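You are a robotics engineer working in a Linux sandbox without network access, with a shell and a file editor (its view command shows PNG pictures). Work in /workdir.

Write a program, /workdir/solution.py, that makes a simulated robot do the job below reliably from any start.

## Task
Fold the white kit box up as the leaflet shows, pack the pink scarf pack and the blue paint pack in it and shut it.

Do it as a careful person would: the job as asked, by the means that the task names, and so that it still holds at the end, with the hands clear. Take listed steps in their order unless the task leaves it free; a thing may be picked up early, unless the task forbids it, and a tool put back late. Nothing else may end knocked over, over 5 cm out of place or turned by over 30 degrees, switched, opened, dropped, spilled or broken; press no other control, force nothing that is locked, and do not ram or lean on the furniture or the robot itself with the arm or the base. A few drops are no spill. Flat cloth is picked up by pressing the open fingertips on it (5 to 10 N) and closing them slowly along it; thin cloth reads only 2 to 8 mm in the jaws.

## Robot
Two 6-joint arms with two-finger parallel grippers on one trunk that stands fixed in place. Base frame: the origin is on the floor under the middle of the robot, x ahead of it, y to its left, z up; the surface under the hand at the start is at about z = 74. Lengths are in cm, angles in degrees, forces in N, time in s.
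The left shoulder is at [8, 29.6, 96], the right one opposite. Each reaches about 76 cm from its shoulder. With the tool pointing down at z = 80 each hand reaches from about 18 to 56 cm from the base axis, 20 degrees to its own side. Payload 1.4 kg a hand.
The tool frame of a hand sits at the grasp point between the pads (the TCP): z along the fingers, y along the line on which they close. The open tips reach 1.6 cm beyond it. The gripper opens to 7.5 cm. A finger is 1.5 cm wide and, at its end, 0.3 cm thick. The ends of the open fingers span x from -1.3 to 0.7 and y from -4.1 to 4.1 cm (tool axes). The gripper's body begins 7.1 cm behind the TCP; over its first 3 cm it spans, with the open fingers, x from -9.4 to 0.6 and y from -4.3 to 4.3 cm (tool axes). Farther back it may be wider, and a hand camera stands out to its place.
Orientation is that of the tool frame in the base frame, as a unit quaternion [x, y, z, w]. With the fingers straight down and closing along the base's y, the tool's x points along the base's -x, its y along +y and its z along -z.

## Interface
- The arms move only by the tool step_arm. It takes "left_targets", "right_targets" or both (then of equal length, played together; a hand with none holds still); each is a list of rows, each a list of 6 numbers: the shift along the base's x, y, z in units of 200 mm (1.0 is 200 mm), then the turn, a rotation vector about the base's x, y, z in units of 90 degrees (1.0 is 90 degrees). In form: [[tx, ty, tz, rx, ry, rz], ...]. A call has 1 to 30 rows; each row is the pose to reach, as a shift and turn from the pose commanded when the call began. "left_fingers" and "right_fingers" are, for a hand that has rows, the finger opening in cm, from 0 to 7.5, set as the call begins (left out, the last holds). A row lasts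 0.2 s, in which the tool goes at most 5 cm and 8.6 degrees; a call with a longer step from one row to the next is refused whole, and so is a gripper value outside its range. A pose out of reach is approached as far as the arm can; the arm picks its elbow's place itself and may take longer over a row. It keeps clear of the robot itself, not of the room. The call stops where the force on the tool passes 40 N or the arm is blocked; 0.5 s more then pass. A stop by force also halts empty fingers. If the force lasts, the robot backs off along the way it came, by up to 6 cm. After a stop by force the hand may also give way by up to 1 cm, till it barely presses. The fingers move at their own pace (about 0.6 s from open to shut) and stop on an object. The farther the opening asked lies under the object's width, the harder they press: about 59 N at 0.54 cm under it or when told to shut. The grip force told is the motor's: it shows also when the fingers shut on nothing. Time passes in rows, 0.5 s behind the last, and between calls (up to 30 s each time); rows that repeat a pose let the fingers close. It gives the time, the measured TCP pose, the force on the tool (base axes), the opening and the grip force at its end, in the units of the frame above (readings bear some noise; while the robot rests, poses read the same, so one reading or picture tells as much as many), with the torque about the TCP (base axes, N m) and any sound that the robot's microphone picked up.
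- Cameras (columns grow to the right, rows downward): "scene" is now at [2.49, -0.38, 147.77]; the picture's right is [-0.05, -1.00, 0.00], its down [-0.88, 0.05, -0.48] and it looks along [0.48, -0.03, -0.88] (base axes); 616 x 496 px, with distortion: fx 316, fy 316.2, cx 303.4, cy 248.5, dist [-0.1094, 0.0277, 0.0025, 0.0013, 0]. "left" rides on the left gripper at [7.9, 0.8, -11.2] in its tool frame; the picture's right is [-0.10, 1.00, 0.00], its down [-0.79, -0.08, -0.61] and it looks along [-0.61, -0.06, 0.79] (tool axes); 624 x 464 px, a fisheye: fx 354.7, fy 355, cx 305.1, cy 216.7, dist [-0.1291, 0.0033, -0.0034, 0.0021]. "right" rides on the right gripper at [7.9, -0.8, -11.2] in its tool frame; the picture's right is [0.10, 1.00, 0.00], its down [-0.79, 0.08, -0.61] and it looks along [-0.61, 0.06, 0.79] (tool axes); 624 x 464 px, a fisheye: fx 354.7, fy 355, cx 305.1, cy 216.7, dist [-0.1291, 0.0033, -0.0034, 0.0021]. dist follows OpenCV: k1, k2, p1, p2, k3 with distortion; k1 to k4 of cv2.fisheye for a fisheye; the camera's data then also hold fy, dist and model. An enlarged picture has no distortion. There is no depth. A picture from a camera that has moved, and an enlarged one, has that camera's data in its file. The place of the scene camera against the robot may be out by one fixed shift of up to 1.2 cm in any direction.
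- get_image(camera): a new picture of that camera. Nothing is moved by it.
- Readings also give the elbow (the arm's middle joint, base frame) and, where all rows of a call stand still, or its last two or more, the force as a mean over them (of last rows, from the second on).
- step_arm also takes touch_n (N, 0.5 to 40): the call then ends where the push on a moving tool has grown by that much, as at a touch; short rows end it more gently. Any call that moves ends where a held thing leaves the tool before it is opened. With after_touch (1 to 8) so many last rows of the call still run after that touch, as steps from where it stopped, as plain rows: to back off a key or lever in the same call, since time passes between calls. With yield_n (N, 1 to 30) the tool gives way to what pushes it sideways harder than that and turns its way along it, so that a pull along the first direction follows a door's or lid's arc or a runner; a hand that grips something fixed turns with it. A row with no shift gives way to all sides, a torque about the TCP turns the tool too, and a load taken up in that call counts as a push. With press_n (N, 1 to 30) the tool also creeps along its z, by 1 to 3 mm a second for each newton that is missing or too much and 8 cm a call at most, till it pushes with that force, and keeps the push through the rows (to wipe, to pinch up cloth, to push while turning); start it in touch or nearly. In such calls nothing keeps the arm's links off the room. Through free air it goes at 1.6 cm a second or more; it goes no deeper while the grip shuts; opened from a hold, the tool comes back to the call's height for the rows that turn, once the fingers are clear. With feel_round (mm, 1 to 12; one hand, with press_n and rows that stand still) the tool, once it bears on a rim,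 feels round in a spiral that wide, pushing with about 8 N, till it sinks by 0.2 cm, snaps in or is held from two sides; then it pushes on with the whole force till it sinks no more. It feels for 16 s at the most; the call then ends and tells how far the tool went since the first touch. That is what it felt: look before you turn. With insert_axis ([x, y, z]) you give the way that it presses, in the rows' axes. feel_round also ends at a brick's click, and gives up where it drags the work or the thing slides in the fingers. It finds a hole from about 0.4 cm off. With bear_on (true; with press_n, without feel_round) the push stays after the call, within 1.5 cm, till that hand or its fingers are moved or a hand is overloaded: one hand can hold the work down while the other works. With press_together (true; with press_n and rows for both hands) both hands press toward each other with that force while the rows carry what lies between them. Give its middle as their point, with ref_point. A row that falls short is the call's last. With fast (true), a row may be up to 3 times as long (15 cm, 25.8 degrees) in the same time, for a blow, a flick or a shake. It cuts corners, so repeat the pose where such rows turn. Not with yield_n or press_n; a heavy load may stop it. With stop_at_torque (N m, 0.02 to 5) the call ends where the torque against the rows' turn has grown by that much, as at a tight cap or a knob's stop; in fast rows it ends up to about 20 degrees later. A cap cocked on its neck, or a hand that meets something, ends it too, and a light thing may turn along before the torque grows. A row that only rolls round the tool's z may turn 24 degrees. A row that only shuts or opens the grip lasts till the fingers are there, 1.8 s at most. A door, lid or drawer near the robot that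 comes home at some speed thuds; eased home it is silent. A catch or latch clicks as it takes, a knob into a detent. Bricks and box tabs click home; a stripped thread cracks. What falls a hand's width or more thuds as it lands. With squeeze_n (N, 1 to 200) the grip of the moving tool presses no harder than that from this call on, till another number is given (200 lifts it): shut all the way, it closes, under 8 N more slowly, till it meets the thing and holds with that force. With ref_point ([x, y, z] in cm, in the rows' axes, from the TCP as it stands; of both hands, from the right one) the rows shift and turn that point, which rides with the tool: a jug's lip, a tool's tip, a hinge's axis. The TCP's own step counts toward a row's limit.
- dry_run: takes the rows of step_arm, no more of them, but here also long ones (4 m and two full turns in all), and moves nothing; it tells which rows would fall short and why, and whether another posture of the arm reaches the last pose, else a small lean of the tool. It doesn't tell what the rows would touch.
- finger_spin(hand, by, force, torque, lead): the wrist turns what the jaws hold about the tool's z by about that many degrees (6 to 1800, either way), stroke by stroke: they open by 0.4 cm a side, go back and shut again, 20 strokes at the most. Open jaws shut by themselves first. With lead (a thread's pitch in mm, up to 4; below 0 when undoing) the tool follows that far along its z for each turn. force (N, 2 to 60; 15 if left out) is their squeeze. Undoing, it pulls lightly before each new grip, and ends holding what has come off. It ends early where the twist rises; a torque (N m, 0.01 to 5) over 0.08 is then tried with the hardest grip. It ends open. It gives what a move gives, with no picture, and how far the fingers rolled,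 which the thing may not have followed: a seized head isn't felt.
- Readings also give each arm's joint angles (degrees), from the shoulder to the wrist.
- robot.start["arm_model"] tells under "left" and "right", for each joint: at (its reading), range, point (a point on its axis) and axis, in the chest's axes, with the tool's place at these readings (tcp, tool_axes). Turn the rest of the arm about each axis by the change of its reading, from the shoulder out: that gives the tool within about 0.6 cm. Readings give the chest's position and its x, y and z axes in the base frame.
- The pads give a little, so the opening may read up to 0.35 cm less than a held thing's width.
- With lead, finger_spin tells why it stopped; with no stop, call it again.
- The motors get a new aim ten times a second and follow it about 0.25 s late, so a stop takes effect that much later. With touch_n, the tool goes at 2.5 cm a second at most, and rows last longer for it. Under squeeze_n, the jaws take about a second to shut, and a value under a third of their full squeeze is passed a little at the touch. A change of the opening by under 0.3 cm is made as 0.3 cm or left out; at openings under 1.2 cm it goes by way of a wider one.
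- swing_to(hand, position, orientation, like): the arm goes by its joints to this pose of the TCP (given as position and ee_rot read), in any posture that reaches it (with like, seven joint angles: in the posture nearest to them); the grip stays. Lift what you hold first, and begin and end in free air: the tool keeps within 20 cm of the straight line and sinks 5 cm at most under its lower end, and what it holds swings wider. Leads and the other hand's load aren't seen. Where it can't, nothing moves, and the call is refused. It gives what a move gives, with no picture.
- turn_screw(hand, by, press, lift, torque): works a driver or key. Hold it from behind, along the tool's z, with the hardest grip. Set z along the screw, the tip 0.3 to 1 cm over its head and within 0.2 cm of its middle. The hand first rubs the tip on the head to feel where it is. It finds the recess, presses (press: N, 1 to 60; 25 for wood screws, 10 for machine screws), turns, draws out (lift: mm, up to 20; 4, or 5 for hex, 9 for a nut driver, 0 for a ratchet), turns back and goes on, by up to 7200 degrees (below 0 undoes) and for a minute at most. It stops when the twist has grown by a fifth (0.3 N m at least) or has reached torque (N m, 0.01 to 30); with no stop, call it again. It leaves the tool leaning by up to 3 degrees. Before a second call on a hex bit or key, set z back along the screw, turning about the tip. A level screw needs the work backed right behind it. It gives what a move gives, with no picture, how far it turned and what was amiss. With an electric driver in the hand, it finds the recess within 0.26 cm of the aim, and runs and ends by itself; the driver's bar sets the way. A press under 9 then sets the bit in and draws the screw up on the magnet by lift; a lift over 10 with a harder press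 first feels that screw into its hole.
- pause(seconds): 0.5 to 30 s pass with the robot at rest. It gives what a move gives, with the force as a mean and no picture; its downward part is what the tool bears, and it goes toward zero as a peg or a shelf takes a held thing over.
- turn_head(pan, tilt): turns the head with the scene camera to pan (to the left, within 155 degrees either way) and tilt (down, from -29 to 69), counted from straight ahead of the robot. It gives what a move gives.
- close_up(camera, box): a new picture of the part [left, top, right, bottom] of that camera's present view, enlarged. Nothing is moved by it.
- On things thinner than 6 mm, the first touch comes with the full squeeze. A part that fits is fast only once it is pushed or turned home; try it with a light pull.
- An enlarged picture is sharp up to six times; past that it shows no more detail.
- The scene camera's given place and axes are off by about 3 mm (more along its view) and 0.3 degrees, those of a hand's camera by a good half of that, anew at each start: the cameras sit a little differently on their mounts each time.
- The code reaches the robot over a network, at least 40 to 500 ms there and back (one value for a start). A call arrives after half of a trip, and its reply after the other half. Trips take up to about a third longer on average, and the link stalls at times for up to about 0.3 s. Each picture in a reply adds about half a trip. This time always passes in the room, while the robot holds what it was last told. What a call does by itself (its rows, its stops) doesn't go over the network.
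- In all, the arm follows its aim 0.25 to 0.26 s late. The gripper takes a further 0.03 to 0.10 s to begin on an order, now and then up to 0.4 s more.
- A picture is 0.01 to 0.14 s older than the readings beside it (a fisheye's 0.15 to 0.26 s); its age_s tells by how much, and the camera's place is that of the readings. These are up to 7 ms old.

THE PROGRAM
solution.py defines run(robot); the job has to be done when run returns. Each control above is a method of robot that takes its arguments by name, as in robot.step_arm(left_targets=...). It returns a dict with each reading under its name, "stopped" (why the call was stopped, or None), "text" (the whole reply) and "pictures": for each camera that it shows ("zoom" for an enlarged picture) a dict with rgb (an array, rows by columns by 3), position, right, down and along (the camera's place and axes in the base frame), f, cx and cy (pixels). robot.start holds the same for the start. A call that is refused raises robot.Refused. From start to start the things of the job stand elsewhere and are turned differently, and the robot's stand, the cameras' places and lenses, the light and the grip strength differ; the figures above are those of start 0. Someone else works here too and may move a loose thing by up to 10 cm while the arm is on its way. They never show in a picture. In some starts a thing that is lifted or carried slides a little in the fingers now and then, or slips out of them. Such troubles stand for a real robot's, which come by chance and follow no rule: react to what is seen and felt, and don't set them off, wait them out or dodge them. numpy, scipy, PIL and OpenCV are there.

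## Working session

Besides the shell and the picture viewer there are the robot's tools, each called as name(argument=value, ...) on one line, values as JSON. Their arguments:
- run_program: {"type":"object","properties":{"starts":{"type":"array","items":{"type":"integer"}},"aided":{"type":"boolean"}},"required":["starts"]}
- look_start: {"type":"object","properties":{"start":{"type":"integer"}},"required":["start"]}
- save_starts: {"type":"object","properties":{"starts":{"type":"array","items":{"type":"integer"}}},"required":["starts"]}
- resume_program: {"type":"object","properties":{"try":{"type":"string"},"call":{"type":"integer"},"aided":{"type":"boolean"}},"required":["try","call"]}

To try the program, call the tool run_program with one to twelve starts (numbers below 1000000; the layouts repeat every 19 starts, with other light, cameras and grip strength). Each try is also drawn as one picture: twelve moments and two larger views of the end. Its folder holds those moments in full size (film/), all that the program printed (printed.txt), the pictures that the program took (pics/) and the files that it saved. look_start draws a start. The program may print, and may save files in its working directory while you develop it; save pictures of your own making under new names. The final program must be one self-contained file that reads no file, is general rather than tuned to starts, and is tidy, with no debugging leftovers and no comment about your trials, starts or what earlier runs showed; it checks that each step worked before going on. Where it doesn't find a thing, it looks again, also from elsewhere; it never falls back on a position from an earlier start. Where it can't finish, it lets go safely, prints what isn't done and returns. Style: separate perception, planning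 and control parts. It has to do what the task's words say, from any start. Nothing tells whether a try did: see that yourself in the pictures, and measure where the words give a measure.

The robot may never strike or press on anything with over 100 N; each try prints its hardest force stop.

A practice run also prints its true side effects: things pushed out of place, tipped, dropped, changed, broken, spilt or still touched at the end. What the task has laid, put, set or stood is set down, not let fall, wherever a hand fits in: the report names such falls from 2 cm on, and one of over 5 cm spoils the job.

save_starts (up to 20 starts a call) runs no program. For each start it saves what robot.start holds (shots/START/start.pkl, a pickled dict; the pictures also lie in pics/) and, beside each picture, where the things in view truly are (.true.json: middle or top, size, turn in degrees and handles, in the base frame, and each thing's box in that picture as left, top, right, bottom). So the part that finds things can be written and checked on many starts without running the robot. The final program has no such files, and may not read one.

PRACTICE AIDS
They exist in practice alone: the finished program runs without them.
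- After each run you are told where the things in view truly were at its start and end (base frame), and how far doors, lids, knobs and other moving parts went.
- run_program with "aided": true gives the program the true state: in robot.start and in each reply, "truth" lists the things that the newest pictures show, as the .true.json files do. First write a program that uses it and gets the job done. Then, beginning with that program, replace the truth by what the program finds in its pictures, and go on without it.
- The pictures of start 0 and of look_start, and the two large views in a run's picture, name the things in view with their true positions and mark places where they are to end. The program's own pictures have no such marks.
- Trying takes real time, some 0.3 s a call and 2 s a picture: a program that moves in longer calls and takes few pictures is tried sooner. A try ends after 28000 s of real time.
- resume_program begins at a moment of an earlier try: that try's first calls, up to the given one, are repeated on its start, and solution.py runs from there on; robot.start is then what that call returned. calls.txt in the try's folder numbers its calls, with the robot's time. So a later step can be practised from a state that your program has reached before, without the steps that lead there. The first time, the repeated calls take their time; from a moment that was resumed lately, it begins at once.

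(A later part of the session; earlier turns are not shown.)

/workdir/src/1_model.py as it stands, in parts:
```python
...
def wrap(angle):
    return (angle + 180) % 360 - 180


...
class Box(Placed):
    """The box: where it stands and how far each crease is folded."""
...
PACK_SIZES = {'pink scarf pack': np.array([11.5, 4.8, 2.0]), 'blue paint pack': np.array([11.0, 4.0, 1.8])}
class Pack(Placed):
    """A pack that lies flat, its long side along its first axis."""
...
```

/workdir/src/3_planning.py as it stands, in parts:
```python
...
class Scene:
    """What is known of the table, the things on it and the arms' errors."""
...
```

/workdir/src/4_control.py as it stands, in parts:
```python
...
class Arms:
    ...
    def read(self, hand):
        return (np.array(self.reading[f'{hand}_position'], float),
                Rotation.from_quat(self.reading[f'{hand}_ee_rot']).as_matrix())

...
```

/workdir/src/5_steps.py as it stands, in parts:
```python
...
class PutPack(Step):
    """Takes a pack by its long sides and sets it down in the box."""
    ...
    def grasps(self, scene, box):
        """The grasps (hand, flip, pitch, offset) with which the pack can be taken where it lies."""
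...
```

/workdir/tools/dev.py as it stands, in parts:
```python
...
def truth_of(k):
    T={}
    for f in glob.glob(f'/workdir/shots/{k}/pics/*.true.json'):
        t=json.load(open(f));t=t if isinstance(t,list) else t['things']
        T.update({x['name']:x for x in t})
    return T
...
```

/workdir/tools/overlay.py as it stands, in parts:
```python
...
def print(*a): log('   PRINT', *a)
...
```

```bash
cd /workdir; ls tools runs | head -80; cat tools/build.py; cat tools/overlay.py 2>/dev/null | head -150; cat tools/dev.py
```

```text
runs:
002_start13
003_start13
004_start13
005_start13
006_start13
007_start13
008_start13
009_start13
010_start13
011_start13
012_start13
013_start13
014_start13
014_start16
015_start13
016_start13
017_start13
018_start13
019_start13
020_start13
021_start13
022_start13
022_start16
023_start16
024_start16
025_start16
026_start16
027_start16
028_start16
029_start16
030_start16
031_start16
032_start16
033_start16
034_start16
035_start16
036_start16
037_start16
038_start16
039_start16
040_start16
041_start16
042_start16
043_start16
044_start16
045_start16
046_start16
047_start16
048_start16
049_start16
050_start16
051_start16
052_start16
053_start16
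054_start16
055_start16
056_start16
057_start16
058_start16
059_start16
060_start16
061_start16
062_start16
063_start13
063_start16
064_start16
065_start16
066_start13
066_start16
067_start16
068_start16
069_start16
070_start16
071_start16
072_start16
073_start16
074_start16
075_start16
076_start16
#!/usr/bin/env python3
"""build.py final | dev [key=value ...] [resume=TRY:CALL] [extra=file]"""
import sys,glob,pickle,base64,py_compile
text=''.join(open(f).read() for f in sorted(glob.glob('/workdir/src/[0-9]_*.py')))
if sys.argv[1]=='dev':
    cfg={}
    for a in sys.argv[2:]:
        k,v=a.split('=',1);cfg[k]=int(v) if v.isdigit() else v
    if 'resume' in cfg:
        t,n=cfg.pop('resume').split(':');S=pickle.load(open(f'/workdir/runs/{t}/states.pkl','rb'))
        assert int(n) in S,list(S);cfg['state']=base64.b64encode(pickle.dumps(S[int(n)])).decode()
    extra=open(cfg.pop('extra')).read() if 'extra' in cfg else ''
    text+=f'\nCONFIG = {cfg!r}\n'+open('/workdir/tools/overlay.py').read()+extra
open('/workdir/solution.py','w').write(text);py_compile.compile('/workdir/solution.py',doraise=True)


# ---- development overlay
import pickle, time, traceback, base64
np.set_printoptions(precision=2, suppress=True, linewidth=200)
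LOG = []
def log(*a):
    LOG.append(' '.join(str(x) for x in a))
    open('log.txt', 'a').write(LOG[-1] + '\n')
TRUE = {}
def tname(n): return n.replace('white kit box ', '').replace('lid flap', 'flap').replace('lid wing', 'wing')
def short(n): return ''.join(w[0] for w in n.split()).upper()
def fmt(x, n=1): return '(' + ' '.join(f'{v:.{n}f}' for v in x) + ')'
def note(reply):
    for t in reply.get('truth') or []:
        TRUE[tname(t['name'])] = dict(t, call=DEV['n'])
DEV = dict(n=0, t=time.time(), old={}, job=None, trace=False)
_call = Arms.call
def call(self, control, **k):
    r = _call(self, control, **k); DEV['n'] += 1; note(r)
    if r.get('stopped'): log(f"   [{DEV['n']}] STOP", r['stopped'][:70])
    for l in r['text'].splitlines():
        if l.startswith('heard') or 'out of reach' in l: log(f"   [{DEV['n']}] !!", l[:100])
    if control in ('step_arm', 'swing_to') and DEV['trace'] and self.scene.box:
        for h in SIGN:
            if h + '_targets' in k and len(k[h + '_targets']) < 20 or k.get('hand') == h:
                b = self.scene.box; p = self.pose(h); q = self.joints(h); qc = inverse(h, *DEV['cmd'][h]) if 'cmd' in DEV else q
                w = self.opening(h); t = [b.local(p.point + s * w / 2 * p.axes[:, 1]) for s in (-1, 1)]
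                A = {n: v['now'] for n, v in sorted(TRUE.items()) if 'now' in v}
                ch = {n: v for n, v in A.items() if abs(v - DEV['old'].get(n, 0)) > 1.5}; DEV['old'].update(ch)
                tb = TRUE.get('white kit box')
                log(f"      [{DEV['n']}] {h[0]}", fmt(t[0]) + fmt(t[1]) if w > .6 else fmt((t[0] + t[1]) / 2) + f'w{w:.2f}',
                    'F', fmt(np.array(r[h + '_contact_force']) @ b.axes, 0),
                    'box ' + fmt(b.local(np.array(tb['centre']))) + f" {wrap(tb['yaw'] - 90 - b.yaw):.0f}" if tb else '',
                    ' '.join(f'{short(n)}={v:.0f}' for n, v in ch.items()))
    return r
Arms.call = call
def report(job, tag):
    b = job.scene.box; tb = TRUE.get('white kit box'); s = f"[{DEV['n']}] {time.time() - DEV['t']:.0f}s {tag}: at {fmt([b.x, b.y, b.yaw])}"
    if tb: s += f" err {fmt([b.x - tb['centre'][0], b.y - tb['centre'][1], wrap(b.yaw + 90 - tb['yaw'])])}"
    for n in NAMES[1:]:
        t = TRUE.get(n, {}).get('now'); key = 'rep' + n; old = DEV.get(key, (0, 0))
        if abs(b[n] - old[0]) > 2.5 or t is not None and (abs(t - old[1]) > 2.5 or abs(t - b[n]) > 6 and TRUE[n]['call'] > DEV['n'] - 2):
            s += f" {short(n)}={b[n]:.0f}" + (f"/{t:.0f}" if t is not None else ''); DEV[key] = (b[n], t or 0)
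    log(s)
def dump(job):
    s = job.scene; P = lambda p: (p.x, p.y, p.yaw)
    return dict(n=DEV['n'], box=(*P(s.box), s.box.angles), table=s.table, leaflet=s.leaflet and P(s.leaflet), locked=s.locked,
                packs={n: (*P(p), p.floor) for n, p in s.packs.items()}, packed={n: (*P(p), p.floor) for n, p in s.packed.items()},
                errors={h: vars(e) for h, e in s.errors.items()}, correction=job.eyes.correction, white=job.eyes.white,
                heard=job.arms.heard, tries=dict(job.tries), true=dict(TRUE))
def restore(job, d):
    s = job.scene; s.box = Box(*d['box']); s.table = d['table']; s.leaflet = d['leaflet'] and Leaflet(*d['leaflet']); s.locked = d['locked']
    s.packs = {n: Pack(n, *v) for n, v in d['packs'].items()}; s.packed = {n: Pack(n, *v) for n, v in d['packed'].items()}
    for h in SIGN: vars(s.errors[h]).update(d['errors'][h])
    job.eyes.correction, job.eyes.white, job.arms.heard = d['correction'], d['white'], d['heard']
    job.arms.parked = dict.fromkeys(SIGN, True); DEV['n'] = d['n']; TRUE.update(d['true'])
STATES = {}
def save(job):
    STATES[DEV['n']] = pickle.loads(pickle.dumps(dump(job))); pickle.dump(STATES, open('states.pkl', 'wb'))
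_attempt = Job.attempt
def attempt(self, step, way):
    save(self)
    if CONFIG.get('stop') and CONFIG['stop'] in str(step) or sum(self.tries.values()) > CONFIG.get('steps', 999): raise Trouble('dev stop')
    s = getattr(way, 'straddle', None)
    info = {k: v for k, v in vars(way).items() if k in ('flip', 'pitch', 'lead', 'v', 'grasp')}
    if s: info = dict(flip=s.flip, pitch=s.pitch, at=fmt(s.origin[:2]))
    if hasattr(way, 'path'): info = dict(to=fmt(way.path[-1]), grip=fmt(way.poses[0].point), w=way.opening)
    h = (way.helpers or [None])[0]
    log(f"[{DEV['n']}] {time.time() - DEV['t']:.0f}s > {step} {way.hand} e{way.ease:.0f} c{way.cost:.0f}", ' '.join(f'{k}={v}' for k, v in info.items()),
        (f"| {vars(h.fork)}" if hasattr(h, 'fork') else f"| hold {fmt(h.poses[0].point[:2], 0)}") + f' e{h.ease:.0f} c{h.cost:.0f}' + ''.join(f' press {fmt(g.poses[0].point[:2])} z{fmt(g.poses[0].axes[:, 2])} x{fmt(g.poses[0].axes[:, 0])} e{g.ease:.0f} c{g.cost:.0f}' for g in way.helpers[1:]) if h else '')
    DEV['trace'] = True
    try: _attempt(self, step, way)
    finally: DEV['trace'] = False
    report(self, '   =')
    if CONFIG.get('cheat'):
        s = self.scene
        s.box = s.box.folded({n: TRUE[n]['now'] for n in NAMES[1:] if n in TRUE and not (s.locked and n in LOCKED)})
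Job.attempt = attempt
LOOKS = []
_look = Eyes.look
def look(self, box, doubts=()):
    zoom, views = self.zoom, []
    self.zoom = lambda *a, **k: views.append(zoom(*a, **k)) or views[-1]
    try: _look(self, box, doubts)
    finally:
        del self.zoom
        b = self.scene.box
        LOOKS.append(dict(n=DEV['n'], hashes=[int(v.picture['rgb'].sum()) for v in views], before=(box.x, box.y, box.yaw, box.angles), doubts=doubts,
                          after=(b.x, b.y, b.yaw, b.angles), true=dict(TRUE), arms=views[-1].arms, correction=self.correction,
                          white=self.white['scene'], locked=self.scene.locked))
        pickle.dump(LOOKS, open('looks.pkl', 'wb'))
Eyes.look = look
_prepare = Job.prepare
def prepare(self):
    DEV['job'] = self
    if CONFIG.get('state'):
        restore(self, pickle.loads(base64.b64decode(CONFIG['state']))); self.eyes.whole()
        if CONFIG.get('look'): self.eyes.look(self.scene.box)
    else: _prepare(self)
    report(self, 'prepared'); s = self.scene
    for n, p in [('leaflet', s.leaflet)] + list(s.packs.items()):
        t = next((v for k, v in TRUE.items() if n in k), None)
        log('  ', n, p and fmt([p.x, p.y, p.yaw]), t and (t.get('centre'), t.get('yaw')))
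Job.prepare = prepare
_fit_arm = fit_arm
def fit_arm(hand, sightings):
    e, m = _fit_arm(hand, sightings)
    if len(sightings) > 7: log('   cal', hand, len(sightings), 'misfit', fmt(m), 'off', fmt(e.offset), 'shift', fmt(e.shift, 2))
    return e, m
def print(*a): log('   PRINT', *a)
_run = run
def run(robot):
    import builtins
    note(robot.start)
    try: _run(robot)
    except Exception: log(traceback.format_exc()[-1200:])
    if DEV['job'] and DEV['job'].scene.box: save(DEV['job'])
    builtins.print('\n'.join(l[:200] for l in LOG if not l.startswith('      '))[-CONFIG.get('tail', 600):])
import glob,json,pickle,time,sys,os
from PIL import Image
for f in sorted(glob.glob('/workdir/src/[0-9]_*.py')): exec(compile(open(f).read(),f,'exec'))
np.set_printoptions(precision=2,suppress=True,linewidth=200)
def load(png):
    p=json.load(open(png[:-4]+'.json'));p['rgb']=np.array(Image.open(png).convert('RGB'));return p
def truth_of(k):
    T={}
    for f in glob.glob(f'/workdir/shots/{k}/pics/*.true.json'):
        t=json.load(open(f));t=t if isinstance(t,list) else t['things']
        T.update({x['name']:x for x in t})
    return T
def draw(view,box,scale=1):
    im=cv2.resize(view.picture['rgb'],None,fx=scale,fy=scale,interpolation=cv2.INTER_CUBIC);e=Edges(view,box)
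    for p,a,x in zip(e.pixels,e.agreement(),e.expected() if len(e.points) else []):
        if x or abs(a)>.3: cv2.circle(im,tuple(int(v) for v in (p+.5)*scale),1,(0,200,0) if a>.3 else (255,0,0),-1)
    return im
def poly(im,view,P,col=(255,255,0),scale=1): cv2.polylines(im,[np.int32((view.project(P)+.5)*scale)],True,col,1)
def sheet(ims,cols,out='/tmp/m.png',scale=1):
    h=max(i.shape[0] for i in ims);w=max(i.shape[1] for i in ims);S=np.zeros((h*-(-len(ims)//cols),w*cols,3),np.uint8)
    for k,i in enumerate(ims): S[k//cols*h:k//cols*h+i.shape[0],k%cols*w:k%cols*w+i.shape[1]]=i
    Image.fromarray(cv2.resize(S,None,fx=scale,fy=scale,interpolation=cv2.INTER_AREA)).save(out)
def short(n): return ''.join(w[0] for w in n.split()).upper()
def looks_of(run):
    run='/workdir/runs/'+run;L=pickle.load(open(run+'/looks.pkl','rb'))
    if not os.path.exists(run+'/hash.pkl'):
        pickle.dump({int(np.array(Image.open(f).convert('RGB')).sum()):f for f in glob.glob(run+'/pics/*zoom.png')},open(run+'/hash.pkl','wb'))
    H=pickle.load(open(run+'/hash.pkl','rb'))
    for l in L: l['png']=H.get(l['hashes'][-1]);l['run']=run[14:]
    return [l for l in L if l['png']]
def view_of(l):
    v=View(load(l['png']),l['arms'],l['white']);v.shift(l['correction'],v.position);return v
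def true_box(l): return Box(*l['after'][:3],{n:l['true'][n]['now'] if n in l['true'] else l['after'][3][n] for n in NAMES[1:]})
def scene_of(run,n):
    d=pickle.load(open(f'/workdir/runs/{run}/states.pkl','rb'))[n];s=Scene()
    s.box=Box(*d['box']);s.table=d['table'];s.leaflet=d['leaflet'] and Leaflet(*d['leaflet']);s.locked=d['locked']
    s.packs={n:Pack(n,*v) for n,v in d['packs'].items()};s.packed={n:Pack(n,*v) for n,v in d['packed'].items()}
    for h in SIGN: vars(s.errors[h]).update(d['errors'][h])
    return s
```

View /workdir/start0/pics/000_scene.png

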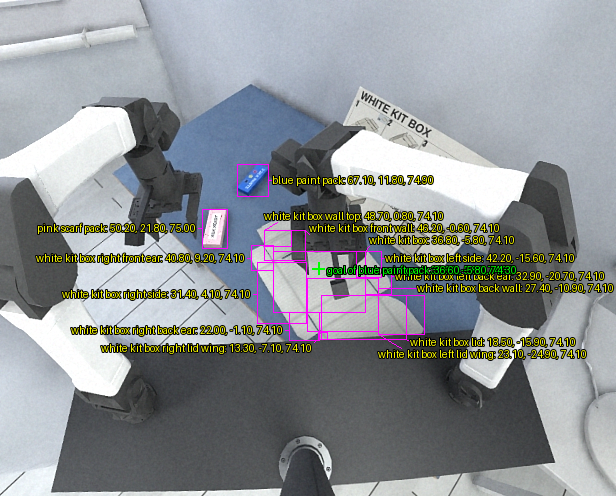

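```bash
cd /workdir; ls shots | tr '\n' ' '; echo; cat > /tmp/a.py <<'E'
exec(open('/workdir/tools/dev.py').read())
for k in range(19):
    T=truth_of(k)
    if not T: print(k,'none'); continue
    out=f'{k:2d}'
    b=T.get('white kit box'); out+=f" box {b['centre'][0]:.0f},{b['centre'][1]:.0f},{wrap(b['yaw']-90):.0f}"
    s=Scene(); box=Box(200,0,0)
    for n in PACK_SIZES:
        t=T.get(n)
        if not t: out+=f' {n} unseen'; continue
        s.packs[n]=Pack(n,*t['centre'][:2],t['yaw'])
    for n,p in s.packs.items():
        t=T[n]
        g=[]
        for add in (0,90):
            s.packs[n]=Pack(n,*t['centre'][:2],t['yaw']+add)
            g.append(Counter(x[0][0] for x in PutPack(n).grasps(s,box)))
        out+=f" | {n[:4]} {t['centre'][0]:.0f},{t['centre'][1]:.0f},{t['yaw']:.0f} size {t['size']} {dict(g[0])} {dict(g[1])}"
    l=[v for n,v in T.items() if 'leaflet' in n]
    if l: out+=f" | leaf {l[0]['centre'][0]:.0f},{l[0]['centre'][1]:.0f}"
    print(out)
E
python3 /tmp/a.py; grep -n "def drag" -A28 ops2.py
```

```text
0 1 10 11 12 13 14 15 16 17 18 2 3 4 5 6 7 8 9 
 0 box 37,-6,29 | pink 50,22,-4 size [11.5, 4.8, 2.0] {'l': 27} {'l': 60} | blue 67,12,146 size [11.0, 4.0, 1.8] {'l': 1} {}
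 1 box 34,-2,62 | pink 58,13,55 size [11.5, 4.8, 2.0] {} {'l': 12} | blue 66,-3,-13 size [11.0, 4.0, 1.8] {} {} | leaf 51,-28
 2 box 31,-15,50 | pink 41,10,8 size [11.5, 4.8, 2.0] {'l': 30, 'r': 15} {'l': 30, 'r': 15} | blue 58,0,98 size [11.0, 4.0, 1.8] {} {'l': 3, 'r': 4} | leaf 48,-31
 3 box 37,-16,27 | pink 47,8,-151 size [11.5, 4.8, 2.0] {'l': 28, 'r': 11} {'l': 24} | blue 65,6,-66 size [11.0, 4.0, 1.8] {} {} | leaf 46,-44
 4 box 39,-6,19 | pink 56,14,-49 size [11.5, 4.8, 2.0] {'l': 15} {'l': 17} | blue 70,10,57 size [11.0, 4.0, 1.8] {} {}
 5 box 29,-6,63 | pink 48,17,-142 size [11.5, 4.8, 2.0] {'l': 30, 'r': 2} {'l': 29} | blue 58,6,-163 size [11.0, 4.0, 1.8] {'l': 6, 'r': 1} {'l': 6} | leaf 40,-42
 6 box 32,-20,21 | pink 50,11,33 size [11.5, 4.8, 2.0] {'l': 27, 'r': 6} {'l': 24} | blue 59,4,163 size [11.0, 4.0, 1.8] {'l': 6} {}
 7 box 36,-10,22 | pink 52,14,13 size [11.5, 4.8, 2.0] {'l': 22} {'l': 26} | blue 73,7,-24 size [11.0, 4.0, 1.8] {} {}
 8 box 32,0,58 | pink 39,32,95 size [11.5, 4.8, 2.0] {'l': 60} {'l': 30} | blue 50,24,-176 size [11.0, 4.0, 1.8] {'l': 27} {'l': 57}
 9 box 30,-9,36 | pink 54,-4,-121 size [11.5, 4.8, 2.0] {'r': 12} {'l': 6, 'r': 11} | blue 66,5,-11 size [11.0, 4.0, 1.8] {'l': 1} {} | leaf 54,-38
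10 box 32,-9,42 | pink 60,-1,-75 size [11.5, 4.8, 2.0] {} {'r': 5} | blue 67,9,153 size [11.0, 4.0, 1.8] {'l': 1} {}
11 box 35,-14,40 | pink 57,13,72 size [11.5, 4.8, 2.0] {} {'l': 14} | blue 63,-2,-33 size [11.0, 4.0, 1.8] {'l': 1} {'r': 1} | leaf 46,-39
12 box 35,-15,55 | pink 44,12,-174 size [11.5, 4.8, 2.0] {'l': 29, 'r': 9} {'l': 34, 'r': 6} | blue 69,3,-53 size [11.0, 4.0, 1.8] {} {}
13 box 43,-8,45 | pink 57,15,109 size [11.5, 4.8, 2.0] {'l': 12} {'l': 15} | blue 69,18,127 size [11.0, 4.0, 1.8] {} {}
14 box 33,-6,44 | pink 65,3,-89 size [11.5, 4.8, 2.0] {} {} | blue 49,16,-66 size [11.0, 4.0, 1.8] {'l': 27} {'l': 27, 'r': 1}
15 box 33,-10,59 | pink 52,18,-120 size [11.5, 4.8, 2.0] {'l': 53} {'l': 21} | blue 62,1,29 size [11.0, 4.0, 1.8] {'r': 1} {} | leaf 59,-29
16 box 40,-0,51 | pink 65,-2,87 size [11.5, 4.8, 2.0] {} {} | blue 66,16,-165 size [11.0, 4.0, 1.8] {'l': 3} {}
17 box 41,-11,44 | pink 57,20,-134 size [11.5, 4.8, 2.0] {'l': 18} {'l': 18} | blue 68,13,-138 size [11.0, 4.0, 1.8] {} {}
18 box 37,-15,27 | pink 48,11,59 size [11.5, 4.8, 2.0] {'l': 60, 'r': 7} {'l': 24} | blue 69,6,4 size [11.0, 4.0, 1.8] {} {}
158:def drag(b,n,goal,F=5):
159-    c,yaw,size=pk(b,n);best=None
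160-    for h,d,p,s in itertools.product(SIGN,(-4,0,4),range(0,65,5),(0,)):
161-        pt=c+d*heading(yaw)+size[2]/2*Z;g=np.r_[goal,pt[2]];az=lambda x:np.degrees(np.arctan2(x[1]-30*SIGN[h],x[0]-6))
162-        w=[(pt+5*Z,down(az(pt),p)),(pt,down(az(pt),p)),(g,down(az(pt),p))]
163-        v=min(12,min(ease(h,ik(h,a-R@TIP,R)) for a,R in w))-.05*p-.3*np.linalg.norm(pt-g)
164-        if best is None or v>best[0]: best=v,h,pt,g,w[0][1],p,d
165-    v,h,pt,g,R,p,d=best;print('drag',v,h,p,d)
166-    A=lambda x,F=None:b.aim(h,x-R@TIP,R,F)
167-    clear(b,h);b.travel(h,A(pt+5*Z),0,floor=6.5)
168-    b.go(h,A(pt+.6*Z),step=2);b.go(h,A(pt+.3*Z,-F*Z),step=.7);b.st(h,'press')
169-    b.go(h,[A(pt+(g-pt)*k+.3*Z,-F*Z+2*unit(g-pt)) for k in np.linspace(0,1,6)],step=1.5);b.st(h,'dragged')
170-    b.go(h,A(g+5*Z));b.park(h);b.pic();pk(b,n)
171-def put(b,n,slots,sq=10):
172-    b.box();c,yaw,size=pk(b,n);best=None;P=box_points(b.angles())
173-    for h,fl,pitch,d,(su,sv,sa),f2 in itertools.product(SIGN,(0,180),range(-10,50,5),(-3,0,3),slots,(0,180)):
174-        R=down(yaw+fl,pitch);tip=c+d*heading(yaw+fl);tip[2]=TABLE+.45+.7*np.sin(np.radians(abs(pitch)))
175-        L=down(sa+f2,pitch);t2=np.array([su,sv,tip[2]-TABLE+.25])+d*heading(sa+f2)
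176-        v=min(ease(h,ik(h,tip+z*Z-R@TIP,R)) for z in (0,6));v=min(v,ease(h,b.Q(h,[(t2,L),(t2+7*Z,L)])).min())
177-        if v<3: continue
178-        v=min(v,15*hand_gap(t2,L,size[1]+1.2,P))
179-        sc=min(v,10)*3-.1*abs(pitch)-abs(d)
180-        if best is None or sc>best[0]: best=sc,v,h,pitch,d,tip,R,t2,L,(su,sv,sa)
181-    sc,v,h,pitch,d,tip,R,t2,L,slot=best;print('put',v,h,pitch,d,slot)
182-    A=lambda x:b.aim(h,x-R@TIP,R)
183-    clear(b,h);b.travel(h,A(tip+6*Z),7.4,floor=6)
184-    b.go(h,A(tip),step=2);b.go(h,A(tip),0,squeeze_n=sq,hold=7);print('grip',b.W(h),b.r[h+'_gripper_force'])
185-    b.go(h,A(tip+6.5*Z),step=2);pk(b,n)
186-    b.travel(h,b.P(h,t2+6.5*Z,L),floor=6);b.st(h,'over')
```

```bash
cd /workdir; cat tools/ed.py; cat tools/lg.py | head -30; grep -n "" runs/080_start16/calls.txt | sed -n '25,45p' | cut -c1-150; tail -22 runs/080_start16/calls.txt | cut -c1-110; ls runs/080_start16/pics | tail; python3 tools/lg.py 080_start16 | tail -12
```

```text
import glob
def sub(old,new,n=1):
    hits=[(f,open(f).read()) for f in sorted(glob.glob('/workdir/src/*.py'))+['/workdir/tools/overlay.py']]
    hits=[(f,s) for f,s in hits if old in s]
    assert sum(s.count(old) for f,s in hits)==n,(old,[(f,s.count(old)) for f,s in hits])
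    for f,s in hits: open(f,'w').write(s.replace(old,new))
def between(a,b,new):
    hits=[(f,open(f).read()) for f in sorted(glob.glob('/workdir/src/*.py'))+['/workdir/tools/overlay.py']]
    hits=[(f,s) for f,s in hits if a in s];assert len(hits)==1 and hits[0][1].count(a)==1,a
    f,s=hits[0];i=s.index(a);j=s.index(b,i+len(a)) if b else len(s);open(f,'w').write(s[:i]+new+s[j:])
#!/usr/bin/env python3
"""lg.py RUN [from] [to]: compact step log;  lg.py RUN t N: trace of the step that starts at call N"""
import sys,re,glob
run=glob.glob(f'/workdir/runs/{sys.argv[1]}*')
for r in sorted(run):
    L=open(r+'/log.txt').read().splitlines()
    if len(sys.argv)>2 and sys.argv[2]=='t':
        i=next(k for k,l in enumerate(L) if re.match(rf'\[{sys.argv[3]}\] \d+s >',l))
        for l in L[i:]:
            print(re.sub(r' +',' ',l)[:150])
            if re.match(r'\[\d+\] \d+s +=',l): break
        continue
    a,b=(int(sys.argv[2]) if len(sys.argv)>2 else 0),(int(sys.argv[3]) if len(sys.argv)>3 else 99999);n=0;out='';print('==',r[14:]);last=None;reach=0
    for l in L:
        m=re.match(r'\[(\d+)\] \d+s (>|   =:|prepared:) (.*)',l)
        if l.startswith('      '): continue
        if m: n=int(m[1])
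        if not a<=n<=b: continue
        if m and m[2]=='>':
            t=m[3]
            for x,y in (('fold the ',''),(' the ',' '),('flip=','f'),('pitch=','p'),('lead=','l'),('right ','R '),('left ','L '),("'flip': ",'f'),("'pitch': ",'p'),("'v': ",'v')): t=t.replace(x,y)
            out+=f'\n{n} '+re.sub(r' at=\(.*?\)','',t).strip();reach=0
        elif m:
            p=re.match(r'at \((.*?)\)(?: err \((.*?)\))?(.*)',m[3]);P=[float(v) for v in p[1].split()];E=[float(v) for v in (p[2] or '0 0 0').split()]
            moved=last is None or max(abs(P[0]-last[0]),abs(P[1]-last[1]),.3*abs(P[2]-last[2]))>.9
            if moved: last=P
            out+=' =>'+(' @(%.0f %.0f %.0f)'%tuple(P) if moved else '')+(f' ERR({p[2]})' if max(abs(E[0]),abs(E[1]),.4*abs(E[2]))>.8 else '')
            for k,e,t in re.findall(r'(\w+)=(-?\d+)(?:/(-?\d+))?',p[3]):
                if t and abs(int(e))<5 and abs(int(t))<5: continue
                out+=f' {k}={e}' if not t else f' {k}={t}' if abs(int(e)-int(t))<3 else f' {k}={e}/{t}'
25:25 34.8 s get_image
26:26 37.1 s step_arm
27:27 37.2 s get_image
28:28 40.0 s step_arm
29:29 40.0 s get_image
30:30 42.8 s step_arm
31:31 42.8 s get_image
32:32 45.6 s step_arm
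33:33 45.7 s get_image
34:34 50.5 s step_arm
35:35 52.6 s step_arm
36:36 52.7 s get_image
37:37 57.1 s step_arm
38:38 58.5 s close_up
39:39 58.8 s get_image
40:40 61.1 s step_arm
41:41 61.1 s get_image
42:42 64.3 s step_arm
43:43 64.3 s get_image
44:44 66.6 s step_arm
45:45 66.6 s get_image
475 882.6 s step_arm
476 884.0 s step_arm
477 884.9 s step_arm
478 887.5 s step_arm
479 890.1 s step_arm
480 894.7 s step_arm
481 895.7 s step_arm
482 895.7 s close_up
483 896.0 s get_image
484 896.6 s close_up
485 896.8 s get_image
486 897.2 s close_up
487 900.5 s step_arm
488 900.6 s get_image
489 901.4 s step_arm
490 902.8 s step_arm
491 906.0 s step_arm
492 906.0 s close_up
493 906.3 s get_image
494 906.8 s close_up
495 907.1 s get_image
496 907.4 s close_up
553_zoom.json
553_zoom.png
554_scene.json
554_scene.png
555_zoom.json
555_zoom.png
556_scene.json
556_scene.png
557_zoom.json
557_zoom.png
== 080_start16
=> @(39 5 63) FW=36 WT=48 RS=86 RFE=88 RBE=88 LS=88 LFE=88 LBE=89
457 roll front wall over L e15 c0 f1 p0 | hold (-4 -2) e30 c13  heard: click, click => FW=90 WT=90/81 IW=90/98
488 pack blue paint pack L e30 c9 grasp=(0, 35, 0) !! the blue paint pack has been moved => WT=90/81 IW=90/98 !! dev stop. Not done: pack the pink scarf pack, pack the blue paint pac
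```

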